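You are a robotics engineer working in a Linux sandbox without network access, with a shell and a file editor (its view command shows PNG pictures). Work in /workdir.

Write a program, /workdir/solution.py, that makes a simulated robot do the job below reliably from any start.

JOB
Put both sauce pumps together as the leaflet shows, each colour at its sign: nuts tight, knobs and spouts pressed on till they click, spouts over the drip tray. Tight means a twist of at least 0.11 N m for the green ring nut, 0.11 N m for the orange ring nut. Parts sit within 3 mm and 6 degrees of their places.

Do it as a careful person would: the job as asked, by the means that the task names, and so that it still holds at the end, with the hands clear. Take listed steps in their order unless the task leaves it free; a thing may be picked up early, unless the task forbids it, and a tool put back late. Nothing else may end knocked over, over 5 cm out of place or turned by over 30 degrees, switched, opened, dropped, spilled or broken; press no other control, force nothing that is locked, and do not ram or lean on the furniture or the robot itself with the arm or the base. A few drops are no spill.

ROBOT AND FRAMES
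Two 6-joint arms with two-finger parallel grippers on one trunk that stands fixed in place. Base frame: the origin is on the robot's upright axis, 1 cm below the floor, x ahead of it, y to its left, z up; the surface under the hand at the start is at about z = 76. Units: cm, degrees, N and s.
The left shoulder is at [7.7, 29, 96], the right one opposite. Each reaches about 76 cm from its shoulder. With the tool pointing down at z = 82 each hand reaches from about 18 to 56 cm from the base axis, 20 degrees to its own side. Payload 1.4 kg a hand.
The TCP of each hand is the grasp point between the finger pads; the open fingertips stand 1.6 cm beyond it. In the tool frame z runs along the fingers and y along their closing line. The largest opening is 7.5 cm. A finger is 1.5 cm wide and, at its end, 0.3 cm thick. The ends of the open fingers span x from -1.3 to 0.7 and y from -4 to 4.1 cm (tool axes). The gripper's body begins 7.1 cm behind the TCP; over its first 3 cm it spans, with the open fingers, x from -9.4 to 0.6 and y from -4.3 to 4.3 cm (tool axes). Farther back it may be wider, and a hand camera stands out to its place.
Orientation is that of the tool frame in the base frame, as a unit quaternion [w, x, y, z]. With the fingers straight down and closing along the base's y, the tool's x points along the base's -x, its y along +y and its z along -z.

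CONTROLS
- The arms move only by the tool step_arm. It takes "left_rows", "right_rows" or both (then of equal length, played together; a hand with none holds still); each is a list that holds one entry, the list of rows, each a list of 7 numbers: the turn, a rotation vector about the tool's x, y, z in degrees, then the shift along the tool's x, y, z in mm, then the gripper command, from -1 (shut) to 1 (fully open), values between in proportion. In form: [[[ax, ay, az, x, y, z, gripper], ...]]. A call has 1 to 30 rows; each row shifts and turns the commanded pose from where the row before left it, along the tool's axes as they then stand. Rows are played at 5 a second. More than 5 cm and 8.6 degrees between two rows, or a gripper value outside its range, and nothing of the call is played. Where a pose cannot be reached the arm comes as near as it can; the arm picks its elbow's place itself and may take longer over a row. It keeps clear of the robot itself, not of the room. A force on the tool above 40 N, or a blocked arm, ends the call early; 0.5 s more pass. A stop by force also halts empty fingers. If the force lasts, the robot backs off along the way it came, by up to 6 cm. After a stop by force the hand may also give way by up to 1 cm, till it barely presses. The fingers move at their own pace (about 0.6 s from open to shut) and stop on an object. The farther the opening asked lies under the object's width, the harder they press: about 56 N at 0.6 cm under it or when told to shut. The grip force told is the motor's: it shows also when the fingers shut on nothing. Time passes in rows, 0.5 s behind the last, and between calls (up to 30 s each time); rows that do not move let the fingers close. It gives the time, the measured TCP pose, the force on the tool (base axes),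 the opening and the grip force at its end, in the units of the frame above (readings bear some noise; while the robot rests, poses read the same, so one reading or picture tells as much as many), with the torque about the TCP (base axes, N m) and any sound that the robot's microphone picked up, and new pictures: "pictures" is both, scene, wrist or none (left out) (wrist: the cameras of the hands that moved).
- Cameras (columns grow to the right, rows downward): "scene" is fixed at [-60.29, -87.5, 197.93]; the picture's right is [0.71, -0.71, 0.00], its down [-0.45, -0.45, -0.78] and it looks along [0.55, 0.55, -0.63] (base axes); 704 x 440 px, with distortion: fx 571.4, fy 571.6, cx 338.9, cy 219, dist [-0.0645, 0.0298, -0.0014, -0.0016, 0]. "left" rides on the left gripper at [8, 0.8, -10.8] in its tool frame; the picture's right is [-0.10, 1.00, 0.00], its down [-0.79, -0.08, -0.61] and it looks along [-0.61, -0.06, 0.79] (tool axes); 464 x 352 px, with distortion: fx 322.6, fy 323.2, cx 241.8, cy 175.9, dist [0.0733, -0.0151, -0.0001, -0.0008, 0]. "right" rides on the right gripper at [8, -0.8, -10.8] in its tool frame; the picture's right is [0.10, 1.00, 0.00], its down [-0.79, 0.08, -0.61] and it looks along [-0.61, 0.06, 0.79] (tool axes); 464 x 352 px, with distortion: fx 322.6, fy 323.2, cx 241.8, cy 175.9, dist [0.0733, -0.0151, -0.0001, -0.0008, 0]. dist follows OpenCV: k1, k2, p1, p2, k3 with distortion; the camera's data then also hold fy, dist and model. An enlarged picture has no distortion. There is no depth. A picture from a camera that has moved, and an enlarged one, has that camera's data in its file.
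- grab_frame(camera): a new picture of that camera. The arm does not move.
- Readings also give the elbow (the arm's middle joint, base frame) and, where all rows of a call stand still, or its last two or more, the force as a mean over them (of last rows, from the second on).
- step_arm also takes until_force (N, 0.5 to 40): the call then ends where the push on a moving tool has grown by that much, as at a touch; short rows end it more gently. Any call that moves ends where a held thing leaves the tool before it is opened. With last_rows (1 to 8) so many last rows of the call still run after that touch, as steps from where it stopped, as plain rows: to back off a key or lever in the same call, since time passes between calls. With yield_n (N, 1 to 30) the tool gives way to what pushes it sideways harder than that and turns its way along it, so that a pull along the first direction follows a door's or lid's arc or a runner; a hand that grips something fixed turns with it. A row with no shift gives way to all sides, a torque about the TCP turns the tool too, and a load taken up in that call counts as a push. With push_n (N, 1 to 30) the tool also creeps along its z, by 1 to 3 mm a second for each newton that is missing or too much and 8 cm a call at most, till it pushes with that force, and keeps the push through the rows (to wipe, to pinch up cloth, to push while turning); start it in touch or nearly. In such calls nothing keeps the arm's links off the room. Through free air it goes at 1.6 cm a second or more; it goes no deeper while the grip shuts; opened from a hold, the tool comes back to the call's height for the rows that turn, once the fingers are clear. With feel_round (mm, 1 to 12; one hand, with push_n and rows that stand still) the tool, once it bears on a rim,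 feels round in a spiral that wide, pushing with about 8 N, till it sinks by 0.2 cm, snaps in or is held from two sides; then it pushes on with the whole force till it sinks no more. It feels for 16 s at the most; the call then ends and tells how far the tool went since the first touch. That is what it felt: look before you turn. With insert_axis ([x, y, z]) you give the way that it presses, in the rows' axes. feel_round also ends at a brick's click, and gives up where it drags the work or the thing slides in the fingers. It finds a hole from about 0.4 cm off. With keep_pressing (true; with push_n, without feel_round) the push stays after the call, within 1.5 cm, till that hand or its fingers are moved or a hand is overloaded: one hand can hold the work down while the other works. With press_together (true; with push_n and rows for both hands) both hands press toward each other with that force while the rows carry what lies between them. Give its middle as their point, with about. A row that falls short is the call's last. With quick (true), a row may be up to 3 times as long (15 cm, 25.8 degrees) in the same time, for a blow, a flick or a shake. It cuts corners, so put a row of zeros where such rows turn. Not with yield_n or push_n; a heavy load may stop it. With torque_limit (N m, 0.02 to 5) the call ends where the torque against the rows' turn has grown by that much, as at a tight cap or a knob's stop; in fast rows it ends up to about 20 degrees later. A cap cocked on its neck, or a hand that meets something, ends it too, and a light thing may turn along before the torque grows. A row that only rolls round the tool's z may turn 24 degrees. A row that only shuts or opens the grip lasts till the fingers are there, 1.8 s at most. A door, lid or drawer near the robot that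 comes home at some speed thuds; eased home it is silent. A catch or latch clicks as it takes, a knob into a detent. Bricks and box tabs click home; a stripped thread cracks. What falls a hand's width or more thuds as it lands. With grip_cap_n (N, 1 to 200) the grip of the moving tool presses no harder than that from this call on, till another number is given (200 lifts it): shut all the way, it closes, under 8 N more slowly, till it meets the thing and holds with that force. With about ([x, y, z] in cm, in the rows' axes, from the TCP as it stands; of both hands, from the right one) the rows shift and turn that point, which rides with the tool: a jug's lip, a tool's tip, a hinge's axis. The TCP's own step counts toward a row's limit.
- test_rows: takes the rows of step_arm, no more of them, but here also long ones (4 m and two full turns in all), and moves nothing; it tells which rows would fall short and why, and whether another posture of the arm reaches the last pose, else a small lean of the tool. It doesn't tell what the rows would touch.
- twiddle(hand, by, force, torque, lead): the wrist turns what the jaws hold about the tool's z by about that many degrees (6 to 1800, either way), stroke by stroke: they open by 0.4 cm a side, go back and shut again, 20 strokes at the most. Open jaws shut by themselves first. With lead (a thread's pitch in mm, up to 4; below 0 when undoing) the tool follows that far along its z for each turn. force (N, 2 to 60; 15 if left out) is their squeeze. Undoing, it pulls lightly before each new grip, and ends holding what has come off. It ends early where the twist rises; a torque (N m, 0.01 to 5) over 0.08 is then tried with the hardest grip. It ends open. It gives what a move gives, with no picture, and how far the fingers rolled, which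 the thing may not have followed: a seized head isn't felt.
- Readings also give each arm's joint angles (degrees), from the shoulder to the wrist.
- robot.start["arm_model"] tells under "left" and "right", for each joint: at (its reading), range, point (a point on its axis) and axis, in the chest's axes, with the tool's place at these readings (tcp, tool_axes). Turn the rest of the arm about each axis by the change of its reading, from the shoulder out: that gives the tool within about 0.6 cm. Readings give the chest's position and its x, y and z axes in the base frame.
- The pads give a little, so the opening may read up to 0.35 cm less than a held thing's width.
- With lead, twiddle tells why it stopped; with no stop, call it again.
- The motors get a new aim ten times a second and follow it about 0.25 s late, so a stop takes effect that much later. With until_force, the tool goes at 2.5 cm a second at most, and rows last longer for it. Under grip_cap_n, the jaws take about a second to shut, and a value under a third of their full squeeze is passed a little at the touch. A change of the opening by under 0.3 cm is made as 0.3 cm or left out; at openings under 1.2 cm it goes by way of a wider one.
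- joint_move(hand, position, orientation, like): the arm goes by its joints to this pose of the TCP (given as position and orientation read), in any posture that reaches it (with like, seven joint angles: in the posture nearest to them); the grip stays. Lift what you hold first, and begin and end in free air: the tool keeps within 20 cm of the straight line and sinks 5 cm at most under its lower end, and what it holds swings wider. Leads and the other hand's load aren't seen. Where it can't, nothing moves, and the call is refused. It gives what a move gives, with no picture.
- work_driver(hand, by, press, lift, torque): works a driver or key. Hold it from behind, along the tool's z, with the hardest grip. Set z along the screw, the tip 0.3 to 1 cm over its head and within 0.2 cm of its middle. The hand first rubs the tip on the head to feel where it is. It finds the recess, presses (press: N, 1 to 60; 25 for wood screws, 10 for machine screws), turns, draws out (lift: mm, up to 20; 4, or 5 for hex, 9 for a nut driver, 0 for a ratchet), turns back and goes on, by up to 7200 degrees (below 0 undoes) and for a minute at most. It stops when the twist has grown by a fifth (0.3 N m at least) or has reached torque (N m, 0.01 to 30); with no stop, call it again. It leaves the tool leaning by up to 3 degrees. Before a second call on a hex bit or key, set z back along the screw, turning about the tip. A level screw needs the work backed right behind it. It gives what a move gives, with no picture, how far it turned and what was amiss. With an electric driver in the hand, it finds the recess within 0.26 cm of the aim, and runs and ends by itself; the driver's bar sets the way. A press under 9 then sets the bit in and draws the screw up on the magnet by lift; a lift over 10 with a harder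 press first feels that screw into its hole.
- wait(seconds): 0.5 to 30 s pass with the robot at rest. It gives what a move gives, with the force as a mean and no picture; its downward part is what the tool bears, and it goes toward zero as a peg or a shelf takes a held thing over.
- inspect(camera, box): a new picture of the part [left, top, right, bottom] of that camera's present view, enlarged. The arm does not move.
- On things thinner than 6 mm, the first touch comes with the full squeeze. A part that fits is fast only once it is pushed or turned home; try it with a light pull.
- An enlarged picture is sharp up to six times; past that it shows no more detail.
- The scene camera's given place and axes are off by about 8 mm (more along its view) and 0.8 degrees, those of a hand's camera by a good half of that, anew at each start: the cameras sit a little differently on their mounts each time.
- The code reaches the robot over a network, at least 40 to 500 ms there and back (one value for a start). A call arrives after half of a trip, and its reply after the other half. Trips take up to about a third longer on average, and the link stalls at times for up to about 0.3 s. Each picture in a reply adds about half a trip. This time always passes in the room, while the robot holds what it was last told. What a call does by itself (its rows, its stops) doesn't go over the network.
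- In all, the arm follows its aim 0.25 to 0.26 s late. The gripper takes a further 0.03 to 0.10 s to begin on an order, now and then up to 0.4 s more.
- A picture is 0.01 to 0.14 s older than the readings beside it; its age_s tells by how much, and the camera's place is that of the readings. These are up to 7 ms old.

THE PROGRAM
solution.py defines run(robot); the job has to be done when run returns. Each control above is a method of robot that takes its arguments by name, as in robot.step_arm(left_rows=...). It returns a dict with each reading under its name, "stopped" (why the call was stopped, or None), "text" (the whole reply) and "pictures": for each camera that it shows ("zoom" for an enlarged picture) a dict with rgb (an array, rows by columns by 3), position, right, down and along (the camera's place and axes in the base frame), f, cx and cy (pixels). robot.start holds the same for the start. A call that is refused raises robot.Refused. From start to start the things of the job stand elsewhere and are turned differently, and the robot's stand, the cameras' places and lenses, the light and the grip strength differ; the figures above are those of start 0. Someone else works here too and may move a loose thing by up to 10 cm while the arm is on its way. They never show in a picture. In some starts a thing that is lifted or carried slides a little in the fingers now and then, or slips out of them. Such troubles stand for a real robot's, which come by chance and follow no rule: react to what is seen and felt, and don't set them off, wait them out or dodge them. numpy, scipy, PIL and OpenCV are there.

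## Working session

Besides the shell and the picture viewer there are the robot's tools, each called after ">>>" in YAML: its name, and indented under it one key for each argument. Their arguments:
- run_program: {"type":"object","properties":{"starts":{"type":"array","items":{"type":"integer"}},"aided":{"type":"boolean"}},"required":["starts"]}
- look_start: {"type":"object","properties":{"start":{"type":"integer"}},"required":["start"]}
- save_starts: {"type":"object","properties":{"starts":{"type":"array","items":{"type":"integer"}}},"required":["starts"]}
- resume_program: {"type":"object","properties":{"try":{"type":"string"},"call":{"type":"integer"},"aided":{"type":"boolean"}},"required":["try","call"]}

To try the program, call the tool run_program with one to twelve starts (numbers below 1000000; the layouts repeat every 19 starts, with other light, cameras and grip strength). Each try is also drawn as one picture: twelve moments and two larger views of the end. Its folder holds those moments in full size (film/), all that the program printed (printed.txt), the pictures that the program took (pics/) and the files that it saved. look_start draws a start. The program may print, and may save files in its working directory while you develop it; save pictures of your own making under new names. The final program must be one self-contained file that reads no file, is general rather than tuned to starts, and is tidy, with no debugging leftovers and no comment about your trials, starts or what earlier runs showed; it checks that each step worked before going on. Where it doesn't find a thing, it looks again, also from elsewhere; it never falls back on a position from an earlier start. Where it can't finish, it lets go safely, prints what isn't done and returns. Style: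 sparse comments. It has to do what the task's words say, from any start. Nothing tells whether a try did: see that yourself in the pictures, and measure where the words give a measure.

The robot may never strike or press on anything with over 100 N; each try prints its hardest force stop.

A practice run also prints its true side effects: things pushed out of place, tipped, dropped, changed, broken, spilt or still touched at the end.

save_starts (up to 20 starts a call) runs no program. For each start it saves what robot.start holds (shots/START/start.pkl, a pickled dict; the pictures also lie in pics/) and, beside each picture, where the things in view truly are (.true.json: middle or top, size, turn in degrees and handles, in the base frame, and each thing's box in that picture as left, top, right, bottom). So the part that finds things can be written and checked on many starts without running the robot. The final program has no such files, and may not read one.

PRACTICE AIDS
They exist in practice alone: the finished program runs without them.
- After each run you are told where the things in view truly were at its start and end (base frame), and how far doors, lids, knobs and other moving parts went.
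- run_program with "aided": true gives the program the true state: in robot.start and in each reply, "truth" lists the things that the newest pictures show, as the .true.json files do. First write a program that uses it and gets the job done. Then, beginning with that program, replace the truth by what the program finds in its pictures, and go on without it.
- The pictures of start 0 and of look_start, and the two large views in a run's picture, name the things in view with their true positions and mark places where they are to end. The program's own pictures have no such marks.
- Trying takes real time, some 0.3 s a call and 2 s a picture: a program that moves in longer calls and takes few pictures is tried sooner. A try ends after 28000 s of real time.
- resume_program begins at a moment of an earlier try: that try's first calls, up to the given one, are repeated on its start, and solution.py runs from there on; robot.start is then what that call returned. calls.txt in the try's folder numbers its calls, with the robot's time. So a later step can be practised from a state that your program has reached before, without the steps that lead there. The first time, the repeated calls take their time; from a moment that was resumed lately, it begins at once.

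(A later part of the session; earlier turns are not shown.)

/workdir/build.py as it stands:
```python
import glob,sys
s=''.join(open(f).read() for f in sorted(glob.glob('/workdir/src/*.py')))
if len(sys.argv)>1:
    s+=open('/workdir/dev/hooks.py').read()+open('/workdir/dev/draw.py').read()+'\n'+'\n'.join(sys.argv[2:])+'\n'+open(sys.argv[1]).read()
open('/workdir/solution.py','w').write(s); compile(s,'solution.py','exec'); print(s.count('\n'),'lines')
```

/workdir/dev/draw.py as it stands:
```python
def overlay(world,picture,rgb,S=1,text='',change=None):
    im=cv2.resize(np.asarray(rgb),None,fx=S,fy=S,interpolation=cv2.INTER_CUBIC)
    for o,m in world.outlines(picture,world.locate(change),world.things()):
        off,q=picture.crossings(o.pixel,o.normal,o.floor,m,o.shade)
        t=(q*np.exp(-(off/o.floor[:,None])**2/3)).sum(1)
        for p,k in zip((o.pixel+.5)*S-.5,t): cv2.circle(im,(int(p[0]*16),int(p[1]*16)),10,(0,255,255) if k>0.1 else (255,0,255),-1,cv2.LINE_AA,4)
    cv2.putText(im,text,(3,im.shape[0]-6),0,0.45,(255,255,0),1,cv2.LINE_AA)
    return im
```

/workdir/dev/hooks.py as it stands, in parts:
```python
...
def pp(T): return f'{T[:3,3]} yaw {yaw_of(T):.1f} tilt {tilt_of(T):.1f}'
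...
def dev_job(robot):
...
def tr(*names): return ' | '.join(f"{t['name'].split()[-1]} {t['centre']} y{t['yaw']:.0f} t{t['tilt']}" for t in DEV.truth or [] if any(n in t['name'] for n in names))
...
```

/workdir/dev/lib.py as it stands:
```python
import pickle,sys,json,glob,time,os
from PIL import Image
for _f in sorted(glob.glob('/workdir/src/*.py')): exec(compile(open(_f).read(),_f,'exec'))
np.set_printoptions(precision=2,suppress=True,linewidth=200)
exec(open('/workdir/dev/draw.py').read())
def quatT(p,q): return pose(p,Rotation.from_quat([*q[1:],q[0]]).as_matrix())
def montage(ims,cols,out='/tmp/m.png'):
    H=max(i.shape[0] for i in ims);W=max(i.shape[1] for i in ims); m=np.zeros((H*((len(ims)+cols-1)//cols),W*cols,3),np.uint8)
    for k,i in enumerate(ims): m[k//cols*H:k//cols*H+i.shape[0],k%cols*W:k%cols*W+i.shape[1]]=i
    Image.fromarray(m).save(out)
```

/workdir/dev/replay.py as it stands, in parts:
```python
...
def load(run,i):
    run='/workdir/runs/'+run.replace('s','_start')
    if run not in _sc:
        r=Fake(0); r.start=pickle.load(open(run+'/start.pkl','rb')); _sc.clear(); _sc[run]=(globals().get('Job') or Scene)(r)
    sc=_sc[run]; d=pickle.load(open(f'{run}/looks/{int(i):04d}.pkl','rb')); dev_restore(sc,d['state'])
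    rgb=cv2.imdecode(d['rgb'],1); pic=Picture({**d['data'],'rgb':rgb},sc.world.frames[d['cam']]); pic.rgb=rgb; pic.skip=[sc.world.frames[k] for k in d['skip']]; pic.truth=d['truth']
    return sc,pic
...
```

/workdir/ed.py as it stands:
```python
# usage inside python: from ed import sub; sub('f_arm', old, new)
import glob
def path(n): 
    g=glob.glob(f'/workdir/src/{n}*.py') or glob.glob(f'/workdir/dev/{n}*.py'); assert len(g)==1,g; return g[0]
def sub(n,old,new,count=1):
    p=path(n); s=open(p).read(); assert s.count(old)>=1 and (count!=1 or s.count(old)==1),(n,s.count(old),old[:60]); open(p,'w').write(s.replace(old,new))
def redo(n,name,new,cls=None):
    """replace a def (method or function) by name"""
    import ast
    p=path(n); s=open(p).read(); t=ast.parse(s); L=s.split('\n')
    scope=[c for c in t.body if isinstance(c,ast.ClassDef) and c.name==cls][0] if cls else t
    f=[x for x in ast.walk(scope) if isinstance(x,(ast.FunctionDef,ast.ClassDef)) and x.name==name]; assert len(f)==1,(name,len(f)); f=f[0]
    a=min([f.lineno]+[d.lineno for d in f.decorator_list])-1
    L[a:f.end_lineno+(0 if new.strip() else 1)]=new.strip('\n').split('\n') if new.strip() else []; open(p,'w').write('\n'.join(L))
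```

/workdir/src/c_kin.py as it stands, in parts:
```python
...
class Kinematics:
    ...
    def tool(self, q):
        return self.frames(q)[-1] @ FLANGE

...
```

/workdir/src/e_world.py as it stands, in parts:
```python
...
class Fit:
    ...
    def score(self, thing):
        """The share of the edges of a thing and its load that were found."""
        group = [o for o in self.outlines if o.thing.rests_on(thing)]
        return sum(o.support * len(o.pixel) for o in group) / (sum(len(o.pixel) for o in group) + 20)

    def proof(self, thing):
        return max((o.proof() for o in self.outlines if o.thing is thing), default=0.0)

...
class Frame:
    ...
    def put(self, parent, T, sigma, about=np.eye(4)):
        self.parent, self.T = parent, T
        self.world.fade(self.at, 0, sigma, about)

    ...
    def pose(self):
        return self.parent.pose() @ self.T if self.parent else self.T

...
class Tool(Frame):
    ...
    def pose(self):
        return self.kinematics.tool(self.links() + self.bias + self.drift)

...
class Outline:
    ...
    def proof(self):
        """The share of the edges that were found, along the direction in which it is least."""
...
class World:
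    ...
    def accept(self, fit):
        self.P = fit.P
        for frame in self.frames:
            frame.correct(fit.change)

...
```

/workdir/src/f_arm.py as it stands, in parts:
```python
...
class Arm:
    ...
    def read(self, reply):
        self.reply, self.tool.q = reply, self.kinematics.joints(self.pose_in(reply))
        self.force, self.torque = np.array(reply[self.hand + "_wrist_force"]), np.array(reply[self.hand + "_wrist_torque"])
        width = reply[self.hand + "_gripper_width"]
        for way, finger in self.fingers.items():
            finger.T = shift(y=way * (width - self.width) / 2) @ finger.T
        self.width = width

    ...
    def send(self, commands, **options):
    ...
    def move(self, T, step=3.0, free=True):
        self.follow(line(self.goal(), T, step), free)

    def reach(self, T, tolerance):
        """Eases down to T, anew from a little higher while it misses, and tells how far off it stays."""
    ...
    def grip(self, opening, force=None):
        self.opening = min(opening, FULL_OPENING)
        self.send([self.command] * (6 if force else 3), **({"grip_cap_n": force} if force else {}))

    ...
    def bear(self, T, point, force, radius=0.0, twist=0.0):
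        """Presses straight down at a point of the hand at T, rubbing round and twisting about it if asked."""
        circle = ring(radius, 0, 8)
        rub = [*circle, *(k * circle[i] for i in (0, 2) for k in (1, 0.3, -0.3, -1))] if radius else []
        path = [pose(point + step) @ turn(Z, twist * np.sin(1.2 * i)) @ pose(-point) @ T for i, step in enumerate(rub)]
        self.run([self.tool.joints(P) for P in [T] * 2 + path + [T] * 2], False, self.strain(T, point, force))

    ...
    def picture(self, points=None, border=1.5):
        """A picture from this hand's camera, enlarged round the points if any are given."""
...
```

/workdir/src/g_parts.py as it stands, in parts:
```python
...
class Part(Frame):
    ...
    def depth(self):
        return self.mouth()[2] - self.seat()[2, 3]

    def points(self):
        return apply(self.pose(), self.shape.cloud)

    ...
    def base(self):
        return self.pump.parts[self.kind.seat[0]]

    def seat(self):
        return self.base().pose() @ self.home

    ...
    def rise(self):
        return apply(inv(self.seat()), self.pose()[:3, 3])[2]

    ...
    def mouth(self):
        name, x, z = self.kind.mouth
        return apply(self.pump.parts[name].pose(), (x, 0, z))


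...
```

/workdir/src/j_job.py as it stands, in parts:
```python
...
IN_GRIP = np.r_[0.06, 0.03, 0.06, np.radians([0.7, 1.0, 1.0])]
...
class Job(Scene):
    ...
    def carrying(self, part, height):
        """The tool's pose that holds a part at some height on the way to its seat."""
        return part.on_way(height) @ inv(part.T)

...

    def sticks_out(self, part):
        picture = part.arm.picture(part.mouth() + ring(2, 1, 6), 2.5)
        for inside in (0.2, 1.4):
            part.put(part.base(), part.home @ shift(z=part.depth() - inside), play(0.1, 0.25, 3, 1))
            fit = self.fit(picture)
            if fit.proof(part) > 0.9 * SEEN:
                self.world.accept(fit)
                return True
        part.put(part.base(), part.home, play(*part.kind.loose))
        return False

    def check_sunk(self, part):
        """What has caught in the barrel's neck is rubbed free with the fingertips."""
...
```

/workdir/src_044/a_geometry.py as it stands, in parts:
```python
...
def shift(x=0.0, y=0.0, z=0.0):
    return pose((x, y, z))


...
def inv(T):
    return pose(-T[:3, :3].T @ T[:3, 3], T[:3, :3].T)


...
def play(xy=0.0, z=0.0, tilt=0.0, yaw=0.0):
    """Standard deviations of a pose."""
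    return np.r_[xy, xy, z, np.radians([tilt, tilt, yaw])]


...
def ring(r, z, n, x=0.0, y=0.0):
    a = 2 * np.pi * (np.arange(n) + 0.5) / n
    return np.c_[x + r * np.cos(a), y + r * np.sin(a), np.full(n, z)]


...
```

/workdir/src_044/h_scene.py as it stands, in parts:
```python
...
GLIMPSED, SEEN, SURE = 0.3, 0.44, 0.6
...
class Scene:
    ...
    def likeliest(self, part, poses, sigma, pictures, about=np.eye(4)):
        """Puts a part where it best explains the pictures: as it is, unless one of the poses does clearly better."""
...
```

```bash
cd /workdir && for r in 045_start10 045_start11 045_start8 045_start9; do echo "#### $r"; awk '/== green spring/,/== green piston/' runs/$r/printed.txt | grep -v "   look\|travel\|likeliest\|sees" | cut -c1-170 | head -48; done
```

```text
#### 045_start10
== green spring @call 263 t=625 real=683
  to_seat[263] green spring left cost 2 lean 15 pad [0.  0.  3.3] goal [46.21  7.11 86.29] yaw 5.0 tilt 0.3
  settle[267] err [ 0.04 -0.03 -0.  ] F [ 0.5 -1.3  1.1]
  reach[269] left err [0.09 0.06 0.06] F [-0.3  0.6  0.5]
  grip[270] left (0, 15) width 2.17 F [-0.3  0.5  1.2] grip 15.7
  move[271] left err [ 0.1   0.15 -0.02] F [ 0.7  0.3 -0.9] M [-0.01  0.   -0.04]
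  move[273] left err [ 0.11 -0.04  0.61] F [1.2 0.2 0.4] M [ 0.    0.   -0.04]
  sight[277] green spring 0.48 off [ 0.31 -0.21  9.19] yaw -0.4 tilt 0.8 pad [ 0.07 -0.09  3.26] lean 14.6
  settle[281] err [ 0.03 -0.05 -0.1 ] F [ 0.8 -1.6  0. ]
  sight[283] green spring 0.37 off [-0.05 -0.13  7.8 ] yaw 0.0 tilt 0.7 pad [ 0.08 -0.08  3.25] lean 14.5
  settle[287] err [ 0.04 -0.04 -0.08] F [ 2.1 -0.9 -0.9]
  sight[289] green spring 0.36 off [ 0.01 -0.07  7.81] yaw -0.1 tilt 0.0 pad [ 0.07 -0.08  3.24] lean 14.5
  move[290] left err [ 0.    0.08 -0.04] F [ 2.5 -1.7  0.9] M [0.03 0.01 0.01]
  work_in[290] True rise 6.46 goal 6.90 miss 0.07
  move[291] left err [0.07 0.01 0.41] F [-0.5  0.1  7.5] M [ 0.   -0.01  0.01]
  bear[292] (1.8, 0, 0) d [ 0.09 -0.02  0.57] F [-0.1 -1.4  8.7] M [0.03 0.   0.  ]
  work_in[292] True rise 5.93 goal 5.95 miss 0.09
  grip[293] left (3.4000000000000004,) width 3.35 F [-0.5 -0.3  0.5] grip 0.1
  move[294] left err [0.11 0.09 0.25] F [ 1.3 -1.5  0.1] M [-0.01  0.03  0.03]
Trouble: the green spring has not sunk into its barrel.
  move[296] left err [ 0.18  0.07 -0.06] F [-5.2  2.  -2.7] M [ 0.   -0.06  0.03]
  move[297] right err [0.22 0.05 0.1 ] F [1.2 0.7 0.5] M [-0.03  0.07 -0.05]
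  to_seat[297] green spring left cost 8 lean 20 pad [0.  0.  3.3] goal [46.2   7.16 86.23] yaw 5.0 tilt 0.3
  move[300] left err [-0.   -0.18  0.16] F [ 2.3 -0.7  1.2] M [0.02 0.03 0.02]
  settle[303] err [-0.12  0.05 -0.07] F [-0.2 -1.5  0.9]
  reach[305] left err [0.05 0.06 0.17] F [-0.3 -0.2  0. ]
  grip[306] left (0, 15) width 2.17 F [-1.2 -0.1  0.2] grip 16.4
  move[307] left err [-0.07  0.28 -0.39] F [ 1.3 -1.1 -1.5] M [-0.02 -0.01 -0.01]
  move[309] left err [-0.02 -0.01 -0.49] F [ 0.6 -0.9  0.7] M [0.04 0.06 0.02]
  sight[313] green spring 0.29 off [ 1.22 -0.49  8.06] yaw 0.4 tilt 12.8 pad [-0.43  0.26  3.61] lean 6.4
  settle[316] err [ 0.01 -0.1  -0.05] F [ 2.5 -3.2  0.2]
  sight[318] green spring 0.25 off [-1.06  0.39  8.87] yaw -1.3 tilt 12.9 pad [-0.04  0.07  2.85] lean 19.1
  settle[320] err [ 0.04  0.01 -0.11] F [-2.6  0.3 -0.5]
  sight[322] green spring 0.33 off [ 0.29 -0.01  7.8 ] yaw 1.7 tilt 5.8 pad [ 0.1  -0.04  2.88] lean 13.7
  settle[326] err [-0.04 -0.05 -0.05] F [ 2.2 -1.5 -0.6]
  sight[328] green spring 0.44 off [-0.5   0.12  7.1 ] yaw 2.2 tilt 15.4 pad [-0.27  0.08  3.55] lean 28.8
  move[329] left err [-0.06  0.07  0.17] F [ 2.3 -1.   0.8] M [ 0.02  0.03 -0.02]
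  work_in[329] True rise 6.67 goal 6.90 miss 0.07
  move[330] left err [ 0.16 -0.17  0.9 ] F [-1.8  0.1  8.5] M [ 0.06  0.02 -0.01]
  bear[331] (1.8, 0, 0) d [ 0.26 -0.18  0.62] F [ 0.4 -0.3  2.6] M [-0.03 -0.02 -0.02]
  bear[332] (1.8, 0.2, 0.0) d [-0.08  0.06  0.1 ] F [ 0.4 -0.8  2.9] M [0.01 0.03 0.  ]
  bear[333] (1.8, 0.35, 0.0) d [ 0.24 -0.13  0.48] F [ 0.7 -1.9  2.7] M [0.04 0.03 0.  ]
  work_in[333] True rise 5.87 goal 5.95 miss 0.27
  grip[334] left (3.4000000000000004,) width 3.38 F [ 1.  -1.3  1.3] grip 0.1
  move[335] left err [-0.07  0.15 -0.1 ] F [-1.2  0.1 -1.3] M [-0.02 -0.04 -0.01]
Trouble: the green spring has not sunk into its barrel.
  move[337] left err [0.05 0.13 0.02] F [ 0.   0.3 -0.9] M [-0.01  0.   -0.01]
  move[338] right err [0.16 0.33 0.08] F [-0.8  0.1  0.3] M [ 0.04 -0.01 -0.01]
#### 045_start11
== green spring @call 263 t=603 real=672
  to_seat[263] green spring left cost 11 lean 25 pad [0.  0.  3.3] goal [55.98 11.34 84.55] yaw -16.6 tilt 0.1
  settle[268] err [0.21 0.02 0.05] F [0.1 0.4 1. ]
  reach[270] left err [-0.18 -0.11 -0.1 ] F [0.4 0.4 1.6]
  grip[271] left (0, 15) width 2.19 F [-1.1  0.2  0.5] grip 13.4
  move[272] left err [ 0.18 -0.02  0.05] F [ 0.7 -0.7 -2.1] M [ 0.02 -0.04 -0.01]
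  move[274] left err [-0.32  0.13 -0.5 ] F [ 4.7 -1.4  1.2] M [ 0.03  0.03 -0.04]
  sight[278] green spring 0.48 off [-0.44  0.09  8.16] yaw 0.6 tilt 1.5 pad [-0.2   0.01  3.09] lean 25.1
  settle[281] err [-0.04  0.09  0.07] F [ 1.  -0.3 -0.2]
  sight[283] green spring 0.49 off [-0.09  0.06  7.97] yaw 0.0 tilt 0.5 pad [-0.21  0.01  3.1 ] lean 25.3
  settle[284] err [-0.06 -0.04 -0.02] F [ 2.  -0.7  0.7]
  sight[286] green spring 0.47 off [-0.02 -0.08  7.92] yaw 0.1 tilt 0.1 pad [-0.21  0.01  3.1 ] lean 25.2
  move[287] left err [ 0.22 -0.11  0.82] F [ 0.7 -0.2  7.7] M [0.03 0.01 0.01]
  bear[288] (1.8, 0, 0) d [ 0.25 -0.11  0.61] F [-0.6  0.   2.3] M [-0.03  0.01  0.01]
  bear[289] (1.8, 0.2, 0.0) d [0.28 0.11 0.58] F [-0.8  0.1  3.4] M [ 0.02  0.02 -0.01]
  bear[290] (1.8, 0.35, 0.0) d [0.36 0.03 0.66] F [ 3.2 -1.6  4.5] M [0.08 0.   0.02]
  bear[291] (1.8, 0.5, 0.0) d [ 0.35 -0.13  0.57] F [ 0.7 -0.5  3.8] M [ 0.02  0.01 -0.02]
  work_in[291] False rise 7.35 goal 6.90 miss 0.37
  sight[293] green spring 0.36 off [ 0.32 -0.04  7.26] yaw 0.2 tilt 0.3 pad [-0.26  0.    3.22] lean 26.3
  move[294] left err [ 0.21 -0.11  0.38] F [-1.2  0.3 -1.8] M [ 0.02 -0.04  0.02]
  settle[297] err [ 0.09 -0.03  0.13] F [ 1.1 -0.9  0.1]
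  sight[299] green spring 0.51 off [0.09 0.04 8.13] yaw -0.4 tilt 0.7 pad [-0.3   0.    3.11] lean 26.2
  settle[300] err [-0.07  0.02  0.09] F [ 0.6 -1.2  1.1]
  sight[302] green spring 0.46 off [-0.04  0.03  8.01] yaw -0.3 tilt 0.6 pad [-0.3   0.02  3.11] lean 25.8
  move[303] left err [ 0.07 -0.04  0.64] F [ 0.4 -0.6  0.6] M [0.04 0.03 0.01]
  bear[304] (1.8, 0, 0) d [-0.26  0.04 -0.7 ] F [ 0.5 -0.4  0.5] M [0.03 0.01 0.  ]
  work_in[304] True rise 5.85 goal 6.90 miss 0.26
  move[305] left err [-0.11  0.02 -0.29] F [2.1 0.3 1.1] M [0.02 0.03 0.  ]
  work_in[305] True rise 5.26 goal 5.95 miss 0.12
  grip[306] left (3.4000000000000004,) width 3.39 F [-1.2  0.4  0.8] grip 0.1
  move[307] left err [0.05 0.04 0.23] F [ 0.7 -0.9 -1. ] M [ 0.01  0.03 -0.01]
  check_seat[308] green spring [0. 0. 0.] yaw -0.0 tilt 0.0
== orange spring @call 308 t=730 real=878
  to_seat[308] orange spring right cost 22 lean 35 pad [0.  0.  3.3] goal [55.38  1.87 84.54] yaw -2.6 tilt 0.3
  settle[312] err [-0.17  0.07  0.09] F [0.4 0.  1. ]
  reach[314] right err [-0.16  0.11 -0.05] F [-0.7  0.1  1.5]
  grip[315] right (0, 15) width 2.19 F [0.5 0.3 0.6] grip 17.1
  move[316] right err [0.09 0.34 0.16] F [-0.6 -0.8 -1.4] M [ 0.03 -0.02  0.01]
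  move[318] right err [-0.09 -0.14 -0.37] F [4.3 2.  0.8] M [-0.04  0.02  0.  ]
  sight[322] orange spring 0.53 off [ 0.02 -0.15  8.3 ] yaw -1.0 tilt 0.7 pad [-0.31 -0.17  3.09] lean 34.1
  settle[326] err [-0.15  0.01 -0.14] F [ 2.5  0.9 -0.3]
  sight[328] orange spring 0.48 off [-0.21 -0.    7.12] yaw -0.9 tilt 2.7 pad [-0.39 -0.19  3.76] lean 36.1
  settle[329] err [0.03 0.04 0.06] F [1.4 1.5 0.5]
  sight[331] orange spring 0.42 off [0.05 0.01 7.99] yaw 1.5 tilt 1.7 pad [-0.36 -0.22  3.75] lean 36.1
  move[332] right err [0.25 0.3  0.23] F [1.5 0.1 2.2] M [-0.08 -0.02  0.02]
  work_in[332] True rise 6.75 goal 6.90 miss 0.49
  move[333] right err [0.4  0.43 1.13] F [ 0.6 -0.1  6.9] M [-0.08  0.   -0.02]
  bear[334] (1.8, 0, 0) d [0.27 0.3  0.62] F [-0.6 -0.5  0. ] M [ 0.02 -0.05 -0.01]
#### 045_start8
== green spring @call 247 t=485 real=531
  to_seat[247] green spring left cost 7 lean 20 pad [0.  0.  3.3] goal [51.25  3.6  85.13] yaw -17.4 tilt 0.3
  settle[252] err [-0.16  0.12 -0.12] F [-1.3 -0.2  1.3]
  reach[254] left err [ 0.01 -0.04  0.05] F [-0.3 -0.7  0.3]
  grip[255] left (0, 15) width 2.13 F [-0.7 -0.3  0.2] grip 15.5
  move[256] left err [ 0.17 -0.07  0.11] F [-0.9 -0.3 -0.9] M [-0.02 -0.04  0.  ]
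  move[258] left err [ 0.05  0.01 -0.26] F [ 4.9 -3.1  1.2] M [0.03 0.02 0.04]
  sight[262] green spring 0.50 off [-0.1   0.22  8.54] yaw 0.0 tilt 0.8 pad [-0.05  0.01  3.19] lean 19.8
  settle[264] err [-0.05 -0.01  0.15] F [ 2.5 -1.6  0.7]
  sight[266] green spring 0.47 off [-0.03 -0.18  8.14] yaw 0.0 tilt 0.8 pad [-0.06  0.01  3.2 ] lean 19.9
  settle[268] err [0.02 0.02 0.03] F [ 0.9 -1.2  0.1]
  sight[270] green spring 0.39 off [0.01 0.01 7.92] yaw -0.0 tilt 0.0 pad [-0.08  0.02  3.21] lean 20.1
  move[271] left err [0.01 0.01 0.09] F [ 2.4 -1.3  0.8] M [0.01 0.06 0.03]
  work_in[271] True rise 6.59 goal 6.90 miss 0.01
  move[272] left err [ 0.04 -0.02  0.13] F [ 1.8 -1.   0.8] M [0.01 0.03 0.02]
  work_in[272] True rise 5.68 goal 5.95 miss 0.04
  grip[273] left (3.4000000000000004,) width 3.43 F [ 3.  -1.3  0. ] grip 0.0
  move[274] left err [ 0.12 -0.02  0.48] F [-4.2  2.5 -0.2] M [-0.02 -0.03 -0.03]
  check_seat[275] green spring [0. 0. 0.] yaw -0.0 tilt 0.0
== orange spring @call 275 t=554 real=628
  to_seat[275] orange spring right cost 6 lean 20 pad [0.  0.  3.3] goal [50.5  -5.87 85.14] yaw 11.5 tilt 0.3
  settle[280] err [-0.01  0.05  0.04] F [-0.5  0.1  0.2]
  reach[282] right err [-0.05  0.07 -0.12] F [-0.3  0.   0.6]
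  grip[283] right (0, 15) width 2.14 F [ 0.7 -0.2  0.6] grip 11.2
  move[284] right err [0.12 0.26 0.2 ] F [ 0.2  0.1 -0.8] M [ 0.01 -0.02  0.  ]
  move[286] right err [-0.09  0.12  0.29] F [3.2 1.6 1.3] M [-0.06  0.04 -0.02]
  sight[290] orange spring 0.50 off [0.01 0.15 9.13] yaw 0.3 tilt 0.7 pad [-0.32 -0.08  2.99] lean 18.7
  settle[293] err [0.04 0.02 0.1 ] F [2.3 0.8 0.3]
  sight[295] orange spring 0.47 off [ 0.14 -0.12  7.88] yaw 0.1 tilt 0.6 pad [-0.34 -0.1   3.04] lean 19.1
  settle[296] err [ 0.01  0.03 -0.06] F [2.5 0.6 0.1]
  sight[298] orange spring 0.39 off [-0.02  0.01  7.88] yaw 0.2 tilt 0.4 pad [-0.35 -0.11  3.04] lean 19.3
  move[299] right err [-0.07  0.01  0.  ] F [3.5 2.  0.4] M [-0.05  0.05  0.01]
  work_in[299] True rise 6.50 goal 6.90 miss 0.08
  move[300] right err [-0.08  0.02  0.04] F [1.5 1.7 0.5] M [-0.06  0.    0.01]
  work_in[300] True rise 5.59 goal 5.95 miss 0.08
  grip[301] right (3.4000000000000004,) width 3.44 F [1.9 1.1 0.4] grip 0.0
  move[302] right err [ 0.19 -0.03  0.08] F [2.3 0.  0.1] M [-0.01 -0.03  0.02]
  check_seat[303] orange spring [0. 0. 0.] yaw -0.0 tilt 0.0
== green piston @call 303 t=621 real=723
#### 045_start9
== green spring @call 325 t=651 real=714
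  to_seat[325] green spring left cost 7 lean 20 pad [0.  0.  3.3] goal [55.69 14.34 85.63] yaw -12.6 tilt 0.0
  settle[330] err [-0.03  0.03  0.04] F [ 0.2 -1.6  0.7]
  reach[332] left err [-0.05 -0.02 -0.06] F [-0.6  0.6  1. ]
  grip[333] left (0, 15) width 2.15 F [-0.2 -0.9  2.3] grip 14.1
  move[334] left err [ 0.08 -0.01  0.1 ] F [ 0.2  0.1 -0.7] M [ 0.03 -0.03  0.01]
  move[336] left err [-0.05 -0.06 -0.48] F [ 4.5 -1.4  0.9] M [ 0.01  0.04 -0.04]
  sight[340] green spring 0.44 off [-0.34 -0.05  7.89] yaw 0.7 tilt 2.4 pad [-0.08  0.    3.08] lean 20.9
  settle[344] err [ 0.12 -0.05  0.12] F [ 2.6 -1.1  1.4]
  sight[346] green spring 0.49 off [0.33 0.05 8.38] yaw -0.0 tilt 0.9 pad [-0.11 -0.    3.09] lean 20.7
  settle[348] err [ 0.05 -0.08  0.06] F [ 3.3 -1.6  0.9]
  sight[350] green spring 0.47 off [ 0.07 -0.06  7.96] yaw -0.1 tilt 0.2 pad [-0.12  0.    3.1 ] lean 20.8
  move[351] left err [0.03 0.04 0.85] F [ 2.  -0.9  3.2] M [0.01 0.03 0.01]
  bear[352] (1.8, 0, 0) d [-0.2   0.12  0.67] F [-2.   0.5 -0.7] M [-0.05 -0.02  0.01]
  bear[353] (1.8, 0.2, 0.0) d [-0.22  0.09 -0.42] F [ 1.4 -0.4  1.4] M [-0.02  0.01  0.02]
  work_in[353] True rise 6.40 goal 6.90 miss 0.24
  move[354] left err [-0.    0.07 -0.19] F [ 3.  -1.4  0. ] M [-0.02  0.06  0.03]
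  work_in[354] True rise 5.35 goal 5.95 miss 0.09
  grip[355] left (3.4000000000000004,) width 3.35 F [ 2.8 -1.3  0.5] grip 0.0
  move[356] left err [0.14 0.06 0.3 ] F [-5.1  0.8 -2.1] M [-0.05 -0.05  0.01]
  check_seat[357] green spring [0. 0. 0.] yaw -0.0 tilt 0.0
== orange spring @call 357 t=733 real=824
  to_seat[357] orange spring right cost 27 lean 40 pad [0.  0.  3.3] goal [55.68  4.98 85.65] yaw 1.4 tilt 0.1
  settle[361] err [ 0.03  0.09 -0.13] F [ 0.2 -0.1  1.4]
  reach[363] right err [-0.13  0.02  0.03] F [1.  0.1 1. ]
  grip[364] right (0, 15) width 2.18 F [-0.6 -0.5  1.3] grip 15.1
  move[365] right err [0.04 0.1  0.08] F [-0.1  0.3 -2.2] M [-0.01 -0.03  0.03]
  move[367] right err [0.03 0.18 0.31] F [ 0.8 -0.6 -0.3] M [-0.04 -0.02 -0.01]
  sight[371] orange spring 0.43 off [0.12 0.5  9.02] yaw -0.2 tilt 0.7 pad [-0.24 -0.14  3.02] lean 39.4
  settle[373] err [-0.05 -0.05 -0.13] F [3.1 2.3 0. ]
  sight[375] orange spring 0.34 off [-0.01 -0.07  7.72] yaw -0.2 tilt 0.3 pad [-0.26 -0.15  3.03] lean 39.5
  move[376] right err [0.12 0.13 0.98] F [3.1 1.8 2.1] M [-0.04  0.01  0.01]
  bear[377] (1.8, 0, 0) d [-0.2  -0.04  0.4 ] F [-0.4 -1.6  1.2] M [-0.04  0.03 -0.04]
  bear[378] (1.8, 0.2, 0.0) d [0.2  0.11 0.52] F [-2.  -1.9  1.6] M [0.05 0.   0.07]
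  bear[379] (1.8, 0.35, 0.0) d [0.31 0.2  0.55] F [-3.3 -2.7  2.3] M [0.02 0.01 0.07]
  bear[380] (1.8, 0.5, 0.0) d [ 0.12 -0.14 -0.64] F [-1.  -0.9 -0.6] M [ 0.05 -0.06 -0.01]
  work_in[380] True rise 5.93 goal 6.90 miss 0.19
  move[381] right err [0.29 0.02 0.19] F [1.4 0.4 1.4] M [-0.02  0.01  0.  ]
  work_in[381] True rise 5.75 goal 5.95 miss 0.32
  grip[382] right (3.4000000000000004,) width 3.39 F [-0.7  0.2  0.1] grip 0.1
  move[383] right err [ 0.09 -0.1  -0.12] F [-0.1  0.6 -1.6] M [ 0.05 -0.03 -0.02]
  check_seat[384] orange spring [0. 0. 0.] yaw -0.0 tilt 0.0
== green piston @call 384 t=802 real=944
```

```bash
cd /workdir && ls runs | tail -8; cat runs/047*/printed.txt | grep -v "   look" | cut -c1-200 | head -40; echo; cat runs/048*/printed.txt | grep -v "   look" | cut -c1-200 | head -30
```

```text
044_start41
045_start10
045_start11
045_start8
045_start9
046_start9
047_start10
048_start10
  sticks_out[297] True 0.65 rise 5.95
  grip[298] left (1.5,) width 1.55 F [ 0.2 -0.4 -0.2] grip 0.0
  reach[300] left err [-0.13  0.03  0.12] F [ 2.1 -0.8  0.1]
  bear[301] (1.8, 0.3) d [-0.09 -0.02  0.32] F [ 1.7 -1.9  3.9] M [0.09 0.03 0.  ]
  move[302] left err [-0.37 -0.11  0.18] F [-3.9  2.3 -0.2] M [-0.03 -0.02  0.05]
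  grip[303] left (3.8000000000000003,) width 3.75 F [-1.7  1.2  0.1] grip 0.1
  sticks_out[304] True 0.60 rise 5.91
  grip[305] left (1.5,) width 1.4 F [-2.5  0.9  0.8] grip 0.1
  reach[306] left err [ 0.11  0.02 -0.15] F [1.7 0.  0. ]
  bear[307] (1.8, 0.45) d [0.07 0.04 0.21] F [ 2.1 -1.2  2.4] M [-0.02 -0.02 -0.04]
  move[308] left err [-0.2  -0.14  0.08] F [-3.5  2.2 -0.8] M [ 0.02 -0.05  0.03]
  grip[309] left (3.8000000000000003,) width 3.78 F [-0.9  1.4 -0.6] grip 0.1
  sticks_out[310] False 0.04 rise 0.00

  sticks_out[297] True 0.43 rise 7.08
   T barrel [47.1, 7.8, 82.8] y-84 t0 | spring [46.9, 7.8, 88.0] y-84 t9
  reach[300] left err [-0.13 -0.11  0.15] F [ 2.8 -0.6  0. ]
  grip[301] left (0, 15) width 2.17 F [0.  0.7 0.8] grip 14.9
   T barrel [47.1, 7.8, 82.8] y-84 t0 | spring [46.9, 7.9, 88.0] y-84 t9
   [303] step_arm: stopped in row 14 (left hand): the held thing left the tool; the commanded pose is now the measured one ['stopped in row 14 (left hand): the held thing left the tool; the commanded 
Traceback (most recent call last):
  File "solution.py", line 2286, in run
    arm.bear(raised(T,-0.3),foot,f,r,tw); show()
    ~~~~~~~~^^^^^^^^^^^^^^^^^^^^^^^^^^^^
  File "solution.py", line 2224, in g
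    r=f(s,*a,**k); print(f'  {name}[{DEV.calls}]',fmt(s,r,*a,**k) if fmt else ''); return r
  File "solution.py", line 1099, in bear
    self.run([self.tool.joints(P) for P in [T] * 2 + path + [T] * 2], False, self.strain(T, point, force))
    ~~~~~~~~^^^^^^^^^^^^^^^^^^^^^^^^^^^^^^^^^^^^^^^^^^^^^^^^^^^^^^^^^^^^^^^^^^^^^^^^^^^^^^^^^^^^^^^^^^^^^^
  File "solution.py", line 1044, in run
    self.send(commands)
    ~~~~~~~~~^^^^^^^^^^
  File "solution.py", line 1035, in send
    raise Trouble(self.reply["stopped"] or f"the {self.hand} arm fell short")
<run_path>.Trouble: stopped in row 14 (left hand): the held thing left the tool; the commanded pose is now the measured one
```

```bash
cd /workdir && cat > dev/x_sunk2.py <<'EOF'
def run(robot):
    try:
        sc=dev_job(robot); p=sc.parts[A]; arm=p.arm; arm.send([arm.command])
        def show(): arm.picture(p.points()); print('   T',f'{p.rise():.2f}',tr('spring','green pump barrel')[:110])
        show()
        arm.move(sc.carrying(p,6.5),0.3,free=False); show()
        arm.move(sc.carrying(p,6.15),0.3,free=False); show()
        arm.move(sc.carrying(p,5.85),0.3,free=False); show()
        arm.move(sc.carrying(p,5.55),0.3,free=False); show()
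        for radius in (0, 0.2, 0.35, 0.5):
            if p.rise() < 5.65: break
            T = sc.carrying(p, p.rise() - 0.6)
            arm.bear(T, (T @ p.T)[:3, 3], 1.8, radius); show()
        arm.grip(3.4); show()
    except Exception: traceback.print_exc(file=sys.stdout)
EOF
python3 build.py dev/x_sunk2.py 'FROM="045s10",289' A=8
```

```text
2292 lines
```

>>> resume_program:
  try: "045_start10"
  call: 289
  aided: true

```text
start 10: the program ran to its end; ended at 714 s after 12 calls; force stops 0; side effects: none; picture: runs/049_start10/film.png
truly, at the start (base frame, cm): sauce station middle [41.8, 2.2, 77.9], turned -84.0 degrees; sauce jar middle [51.3, 21.1, 80.4], turned -83.0 degrees; green jar lid middle [50.0, 31.5, 77.5], turned -83.0 degrees; green pump barrel middle [39.7, 17.6, 81.0], turned -83.0 degrees; valve ball middle [33.3, 16.9, 76.9], turned 174.0 degrees; pump spring middle [30.1, 21.4, 78.1], turned -83.0 degrees; green piston middle [38.8, 24.3, 80.4], turned -83.0 degrees; portion collar middle [29.4, 26.9, 76.9], turned -83.0 degrees; sauce jar middle [52.1, -14.2, 80.4], turned -117.0 degrees; orange jar lid middle [54.3, -24.8, 77.5], turned -84.0 degrees; orange pump barrel middle [41.0, -13.7, 81.0], turned -84.0 degrees; valve ball middle [34.7, -11.3, 76.9], turned -9.0 degrees; pump spring middle [32.6, -19.6, 78.1], turned -84.0 degrees; orange piston middle [41.8, -20.4, 80.4], turned -84.0 degrees; portion collar middle [33.2, -25.1, 76.9], turned -84.0 degrees; green ring nut middle [28.7, 32.8, 77.0], turned -83.0 degrees
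truly, at the end (base frame, cm): sauce station middle [41.8, 2.2, 77.9], turned -84.0 degrees; sauce jar middle [44.8, 7.5, 80.7], turned -84.0 degrees; green jar lid middle [44.8, 7.5, 85.6], turned -84.0 degrees; green pump barrel middle [47.1, 7.8, 82.8], turned -84.0 degrees; valve ball middle [47.1, 7.9, 79.2], turned 179.0 degrees; pump spring middle [47.2, 7.9, 82.2], turned -84.0 degrees; green piston middle [38.8, 24.3, 80.4], turned -83.0 degrees; portion collar middle [29.4, 26.9, 76.9], turned -83.0 degrees; sauce jar middle [45.8, -2.1, 80.7], turned -84.0 degrees; orange jar lid middle [45.8, -2.0, 85.6], turned -84.0 degrees; orange pump barrel middle [48.0, -1.8, 82.8], turned -84.0 degrees; valve ball middle [48.0, -1.8, 79.2], turned -35.0 degrees; orange piston middle [41.8, -20.4, 80.4], turned -84.0 degrees; green ring nut middle [28.7, 32.8, 77.0], turned -83.0 degrees; green pump knob middle [34.7, 29.0, 77.3], turned -83.0 degrees; green spout middle [37.4, 34.6, 79.3], turned -83.0 degrees
   T 7.81 barrel [47.1, 7.8, 82.8] y-84 t0 | spring [47.1, 7.8, 89.9] y-84 t1 | spring [32.6, -19.6, 78.1] y-84 t0
  move[292] left err [ 0.   -0.02 -0.01] F [ 2.3 -1.2  1.7] M [-0.01  0.05  0.01]
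   T 6.50 barrel [47.1, 7.8, 82.8] y-84 t0 | spring [47.0, 7.8, 88.6] y-84 t1 | spring [32.6, -19.6, 78.1] y-84 t0
  move[294] left err [ 0.05 -0.02  0.04] F [ 3.4 -2.   0.7] M [0.03 0.09 0.  ]
   T 6.19 barrel [47.1, 7.8, 82.8] y-84 t0 | spring [47.1, 7.8, 88.2] y-84 t1 | spring [32.6, -19.6, 78.1] y-84 t0
  move[296] left err [ 0.06  0.06 -0.42] F [-3.4  0.7 -0.5] M [-0.01 -0.03  0.  ]
   T 5.43 barrel [47.1, 7.8, 82.8] y-84 t0 | spring [47.1, 7.9, 87.6] y-84 t1 | spring [32.6, -19.6, 78.1] y-84 t0
  move[298] left err [ 0.07  0.06 -0.15] F [-1.2  0.   0.5] M [-0.03 -0.02  0.05]
   T 5.41 barrel [47.1, 7.8, 82.8] y-84 t0 | spring [47.1, 7.9, 87.5] y-84 t1 | spring [32.6, -19.6, 78.1] y-84 t0
  grip[300] left (3.4,) width 3.35 F [-1.7  0.   0.1] grip 0.1
   T 5.40 barrel [47.1, 7.8, 82.8] y-84 t0 | spring [47.2, 7.9, 82.2] y-84 t0 | spring [32.6, -19.6, 78.1] y-84 t0
```

```bash
cd /workdir && cat > e.py <<'EOF'
from ed import *
redo('j_job','sticks_out','''
    def sticks_out(self, part):
        picture = part.arm.picture(part.mouth() + ring(2, 1, 6), 2.5)
        caught = [part.home @ shift(z=part.depth() - inside) for inside in (1.4, 0.8, 0.2, 2.2)]
        part.put(part.base(), caught[0], play(0.1, 0.25, 4, 1))
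        fit = self.likeliest(part, caught[1:], play(0.1, 0.25, 4, 1), [picture])
        if fit.proof(part) > 0.9 * SEEN:
            self.world.accept(fit)
            return True
        part.put(part.base(), part.home, play(*part.kind.loose))
        return False
''')
EOF
python3 e.py; cat > dev/x_sunk.py <<'EOF'
def run(robot):
    try:
        sc=dev_job(robot); p=sc.parts[A]; arm=p.arm; arm.send([arm.command]); sc.sticks_out(p)
        def show(): arm.picture(p.points()); print('   T',f'{p.rise():.2f}',tr('spring',p.pump.name+' pump barrel')[:130])
        print(pp(inv(p.seat())@p.pose()), p.pose()[:3,2])
        show()
        arm.reach(p.pose()@p.grasp,0.2); arm.grip(0,15); show()
        p.put(arm.tool, inv(arm.tool.pose())@p.pose(), IN_GRIP); r=p.rise()
        for f,rad in ((0,0),(1.8,0),(1.8,0.2),(1.8,0.35),(1.8,0.5)):
            T=sc.carrying(p,r-0.3)
            arm.bear(T,(T@p.T)[:3,3],f,rad); show()
            if p.rise()<r-0.35: break
        arm.move(sc.carrying(p,p.rise()),free=False); arm.grip(3.4); show()
    except Exception: traceback.print_exc(file=sys.stdout)
EOF
python3 build.py dev/x_sunk.py 'FROM="045s10",295' A=8
```

```text
2291 lines
```

>>> resume_program:
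  try: "045_start10"
  call: 295
  aided: true

```text
start 10: the program ran to its end; ended at 739 s after 15 calls; force stops 0; side effects: none; picture: runs/050_start10/film.png
truly, at the start (base frame, cm): sauce station middle [41.8, 2.2, 77.9], turned -84.0 degrees; sauce jar middle [51.3, 21.1, 80.4], turned -83.0 degrees; green jar lid middle [50.0, 31.5, 77.5], turned -83.0 degrees; green pump barrel middle [39.7, 17.6, 81.0], turned -83.0 degrees; valve ball middle [33.3, 16.9, 76.9], turned 174.0 degrees; pump spring middle [30.1, 21.4, 78.1], turned -83.0 degrees; green piston middle [38.8, 24.3, 80.4], turned -83.0 degrees; portion collar middle [29.4, 26.9, 76.9], turned -83.0 degrees; sauce jar middle [52.1, -14.2, 80.4], turned -117.0 degrees; orange jar lid middle [54.3, -24.8, 77.5], turned -84.0 degrees; orange pump barrel middle [41.0, -13.7, 81.0], turned -84.0 degrees; valve ball middle [34.7, -11.3, 76.9], turned -9.0 degrees; pump spring middle [32.6, -19.6, 78.1], turned -84.0 degrees; orange piston middle [41.8, -20.4, 80.4], turned -84.0 degrees; portion collar middle [33.2, -25.1, 76.9], turned -84.0 degrees; green ring nut middle [28.7, 32.8, 77.0], turned -83.0 degrees
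truly, at the end (base frame, cm): sauce station middle [41.8, 2.2, 77.9], turned -84.0 degrees; sauce jar middle [44.8, 7.4, 80.7], turned -84.0 degrees; green jar lid middle [44.8, 7.5, 85.6], turned -84.0 degrees; green pump barrel middle [47.1, 7.8, 82.8], turned -84.0 degrees; pump spring middle [47.2, 7.8, 82.2], turned -83.0 degrees; green piston middle [38.8, 24.3, 80.4], turned -83.0 degrees; portion collar middle [29.4, 26.9, 76.9], turned -83.0 degrees; sauce jar middle [45.8, -2.1, 80.7], turned -84.0 degrees; orange jar lid middle [45.8, -2.0, 85.6], turned -84.0 degrees; orange pump barrel middle [48.0, -1.8, 82.8], turned -84.0 degrees; orange piston middle [41.8, -20.4, 80.4], turned -84.0 degrees; green ring nut middle [28.7, 32.8, 77.0], turned -83.0 degrees; green pump knob middle [34.7, 29.0, 77.3], turned -83.0 degrees; green spout middle [37.4, 34.6, 79.3], turned -83.0 degrees; orange pump knob middle [38.9, -26.0, 77.3], turned -84.0 degrees; brown parts tray middle [45.4, -21.2, 77.1], turned -84.0 degrees
  likeliest[297] green spring score 0.48 proof 0.70 station 0.66
   look 297 l x2.0 lfing:73 lfing:78 stat:66 gjar:61 glid:78 gbarr:74 gspri:61 ojar:51 olid:72 obarr:48
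  sticks_out[297] True 0.68 rise 5.91
[-0.    0.04  5.91] yaw -0.1 tilt 7.3 [-0.12 -0.04  0.99]
   T 5.91 barrel [47.1, 7.8, 82.8] y-84 t0 | spring [46.9, 7.8, 88.0] y-84 t9
  reach[299] left err [ 0.01 -0.03 -0.15] F [ 2.2 -1.4  0.8]
  grip[300] left (0, 15) width 2.17 F [ 0.8  0.7 -0.5] grip 14.6
   T 5.91 barrel [47.0, 7.7, 82.8] y-84 t0 | spring [46.9, 7.7, 88.0] y-84 t10
  bear[302] (0, 0) d [-0.13 -0.23  0.29] F [-1.   1.2 -0.5] M [0.05 0.   0.03]
   T 5.93 barrel [47.1, 7.6, 82.8] y-84 t0 | spring [47.0, 7.5, 88.1] y-84 t3
  bear[304] (1.8, 0) d [-0.14 -0.22  0.28] F [-3.   1.   0.9] M [-0.02 -0.04  0.05]
   T 5.89 barrel [47.1, 7.6, 82.8] y-84 t0 | spring [47.0, 7.5, 88.1] y-84 t2
  bear[306] (1.8, 0.2) d [-0.15  0.14 -0.34] F [ 1.2 -2.   1.7] M [ 0.    0.03 -0.02]
   T 5.28 barrel [47.1, 7.8, 82.8] y-84 t0 | spring [47.0, 7.8, 87.4] y-84 t2
  move[308] left err [-0.11  0.11  0.02] F [ 1.5 -0.1 -0.2] M [-0.01  0.01  0.01]
  grip[309] left (3.4,) width 3.35 F [ 2.3 -0.6 -0.2] grip 0.1
   T 5.22 barrel [47.1, 7.8, 82.8] y-84 t0 | spring [47.2, 7.8, 82.2] y-83 t0
```

```bash
cd /workdir && cat dev/replay.py | head -60; grep -n "check_seat.*\(ball\|spring\)\|not sunk" -B0 runs/04[45]*/printed.txt | cut -c1-120
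```

```text
exec(open('/workdir/dev/lib.py').read()); exec(open('/workdir/dev/fake.py').read())
_h=open('/workdir/dev/hooks.py').read()
class DEV: calls=0
exec(_h[_h.index('def dev_state'):_h.index('_pi=Picture')]); exec(_h[_h.index('def short'):_h.index('_acc=')]); exec(_h[_h.index('def pp('):_h.index('def dev_wrap')])
_sc={}
def load(run,i):
    run='/workdir/runs/'+run.replace('s','_start')
    if run not in _sc:
        r=Fake(0); r.start=pickle.load(open(run+'/start.pkl','rb')); _sc.clear(); _sc[run]=(globals().get('Job') or Scene)(r)
    sc=_sc[run]; d=pickle.load(open(f'{run}/looks/{int(i):04d}.pkl','rb')); dev_restore(sc,d['state'])
    rgb=cv2.imdecode(d['rgb'],1); pic=Picture({**d['data'],'rgb':rgb},sc.world.frames[d['cam']]); pic.rgb=rgb; pic.skip=[sc.world.frames[k] for k in d['skip']]; pic.truth=d['truth']
    return sc,pic
def looks(run): return sorted(int(f[-8:-4]) for f in glob.glob('/workdir/runs/'+run.replace('s','_start')+'/looks/*.pkl'))
def loadcp(run,i):
    sc,_=load(run,looks(run)[0]); dev_restore(sc,pickle.load(open('/workdir/runs/'+run.replace('s','_start')+f'/cp/{i:04d}.pkl','rb'))['state']); return sc
def why(sc,arm,T,opening=None,ignore=()):
    return {th.name:round(float(r),2) for th in sc.world.things() if not th.rests_on(arm.tool) and th not in ignore for r in [arm.room(T,apply(th.pose(),th.shape.cloud),opening)] if r<0.7}
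runs/044_start40/printed.txt:351:  check_seat[269] green ball [0. 0. 0.] yaw -0.0 tilt 0.0
--
runs/044_start40/printed.txt:383:  check_seat[293] orange ball [0. 0. 0.] yaw 0.0 tilt 0.0
--
runs/044_start40/printed.txt:452:  check_seat[348] green spring [0. 0. 0.] yaw 0.0 tilt 0.0
--
runs/044_start40/printed.txt:493:  check_seat[383] orange spring [0. 0. 0.] yaw 0.0 tilt 0.0
--
runs/044_start41/printed.txt:482:  check_seat[390] green ball [0. 0. 0.] yaw -0.0 tilt 0.0
--
runs/044_start41/printed.txt:565:  check_seat[457] orange ball [0. 0. 0.] yaw -0.0 tilt 0.0
--
runs/044_start41/printed.txt:601:  check_seat[484] green spring [0. 0. 0.] yaw -0.0 tilt 0.0
--
runs/044_start41/printed.txt:647:  check_seat[523] orange spring [0. 0. 0.] yaw -0.0 tilt 0.0
--
runs/045_start10/printed.txt:322:  check_seat[240] green ball [0. 0. 0.] yaw -0.0 tilt 0.0
--
runs/045_start10/printed.txt:353:  check_seat[263] orange ball [0. 0. 0.] yaw -0.0 tilt 0.0
--
runs/045_start10/printed.txt:393:Trouble: the green spring has not sunk into its barrel.
--
runs/045_start10/printed.txt:442:Trouble: the green spring has not sunk into its barrel.
--
runs/045_start11/printed.txt:314:  check_seat[238] green ball [0. 0. 0.] yaw -0.0 tilt 0.0
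--
runs/045_start11/printed.txt:345:  check_seat[263] orange ball [0. 0. 0.] yaw -0.0 tilt 0.0
--
runs/045_start11/printed.txt:405:  check_seat[308] green spring [0. 0. 0.] yaw -0.0 tilt 0.0
--
runs/045_start11/printed.txt:445:  check_seat[338] orange spring [0. 0. 0.] yaw -0.0 tilt 0.0
--
runs/045_start8/printed.txt:303:  check_seat[223] green ball [0. 0. 0.] yaw -0.0 tilt 0.0
--
runs/045_start8/printed.txt:335:  check_seat[247] orange ball [0. 0. 0.] yaw -0.0 tilt 0.0
--
runs/045_start8/printed.txt:373:  check_seat[275] green spring [0. 0. 0.] yaw -0.0 tilt 0.0
--
runs/045_start8/printed.txt:411:  check_seat[303] orange spring [0. 0. 0.] yaw -0.0 tilt 0.0
--
runs/045_start9/printed.txt:397:  check_seat[303] green ball [0. 0. 0.] yaw 0.0 tilt 0.0
--
runs/045_start9/printed.txt:428:  check_seat[325] orange ball [0. 0. 0.] yaw -0.0 tilt 0.0
--
runs/045_start9/printed.txt:468:  check_seat[357] green spring [0. 0. 0.] yaw -0.0 tilt 0.0
--
runs/045_start9/printed.txt:505:  check_seat[384] orange spring [0. 0. 0.] yaw -0.0 tilt 0.0
```

```bash
cd /workdir && cat > /tmp/t1.py <<'EOF'
exec(open('/workdir/dev/replay.py').read())
cases={'044s40':[269,293,348,383],'044s41':[390,457,484,523],'045s10':[240,263,295],'045s11':[238,263,308,338],'045s8':[223,247,275,303],'045s9':[303,325,357,384]}
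todo=[(r,c,6+i) for r,cs in cases.items() for i,c in enumerate(cs)]+[('045s10',336,8)]
for r,c,a in todo:
    sc,pic=load(r,c); p=sc.parts[a]; p.arm.picture=lambda *a,**k:pic
    out={}
    L=Scene.likeliest
    def lk(s,*a,**k):
        f=L(s,*a,**k); out['f']=f; return f
    Scene.likeliest=lk
    res=sc.sticks_out(p); Scene.likeliest=L
    f=out['f']; print(r,c,p.name,res,f'proof {f.proof(p):.2f} score {f.score(p):.2f} barrel {f.score(p.base()):.2f}',pp(inv(p.seat())@p.pose()))
EOF
python3 /tmp/t1.py
```

```text
044s40 269 green ball False proof 0.00 score 0.23 barrel 0.68 [0. 0. 0.] yaw -0.0 tilt 0.0
044s40 293 orange ball False proof 0.00 score 0.16 barrel 0.69 [0. 0. 0.] yaw 0.0 tilt 0.0
044s40 348 green spring False proof 0.04 score 0.03 barrel 0.51 [0. 0. 0.] yaw 0.0 tilt 0.0
044s40 383 orange spring False proof 0.01 score 0.01 barrel 0.49 [0. 0. 0.] yaw 0.0 tilt 0.0
044s41 390 green ball False proof 0.24 score 0.19 barrel 0.73 [0. 0. 0.] yaw -0.0 tilt 0.0
044s41 457 orange ball False proof 0.00 score 0.19 barrel 0.69 [0. 0. 0.] yaw -0.0 tilt 0.0
044s41 484 green spring False proof 0.05 score 0.03 barrel 0.56 [0. 0. 0.] yaw -0.0 tilt 0.0
044s41 523 orange spring False proof 0.12 score 0.08 barrel 0.53 [0. 0. 0.] yaw -0.0 tilt 0.0
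045s10 240 green ball False proof 0.00 score 0.23 barrel 0.73 [0. 0. 0.] yaw -0.0 tilt 0.0
045s10 263 orange ball False proof 0.00 score 0.19 barrel 0.67 [0. 0. 0.] yaw -0.0 tilt 0.0
045s10 295 green spring True proof 0.64 score 0.44 barrel 0.62 [-0.01  0.06  5.89] yaw -0.1 tilt 6.5
045s11 238 green ball False proof 0.00 score 0.20 barrel 0.74 [0. 0. 0.] yaw -0.0 tilt 0.0
045s11 263 orange ball False proof 0.00 score 0.21 barrel 0.69 [0. 0. 0.] yaw -0.0 tilt 0.0
045s11 308 green spring False proof 0.04 score 0.03 barrel 0.54 [0. 0. 0.] yaw -0.0 tilt 0.0
045s11 338 orange spring True proof 0.61 score 0.39 barrel 0.63 [-0.04  0.01  6.37] yaw 0.0 tilt 6.6
045s8 223 green ball False proof 0.00 score 0.18 barrel 0.74 [0. 0. 0.] yaw -0.0 tilt 0.0
045s8 247 orange ball False proof 0.00 score 0.14 barrel 0.72 [0. 0. 0.] yaw -0.0 tilt 0.0
045s8 275 green spring False proof 0.05 score 0.03 barrel 0.55 [0. 0. 0.] yaw -0.0 tilt 0.0
045s8 303 orange spring False proof 0.30 score 0.20 barrel 0.61 [0. 0. 0.] yaw -0.0 tilt 0.0
045s9 303 green ball False proof 0.00 score 0.27 barrel 0.74 [0. 0. 0.] yaw 0.0 tilt 0.0
045s9 325 orange ball False proof 0.00 score 0.19 barrel 0.69 [0. 0. 0.] yaw -0.0 tilt 0.0
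045s9 357 green spring False proof 0.00 score 0.00 barrel 0.54 [0. 0. 0.] yaw -0.0 tilt 0.0
045s9 384 orange spring False proof 0.01 score 0.00 barrel 0.53 [0. 0. 0.] yaw -0.0 tilt 0.0
045s10 336 green spring True proof 0.63 score 0.44 barrel 0.62 [-0.02  0.04  6.02] yaw 0.1 tilt 8.6
```

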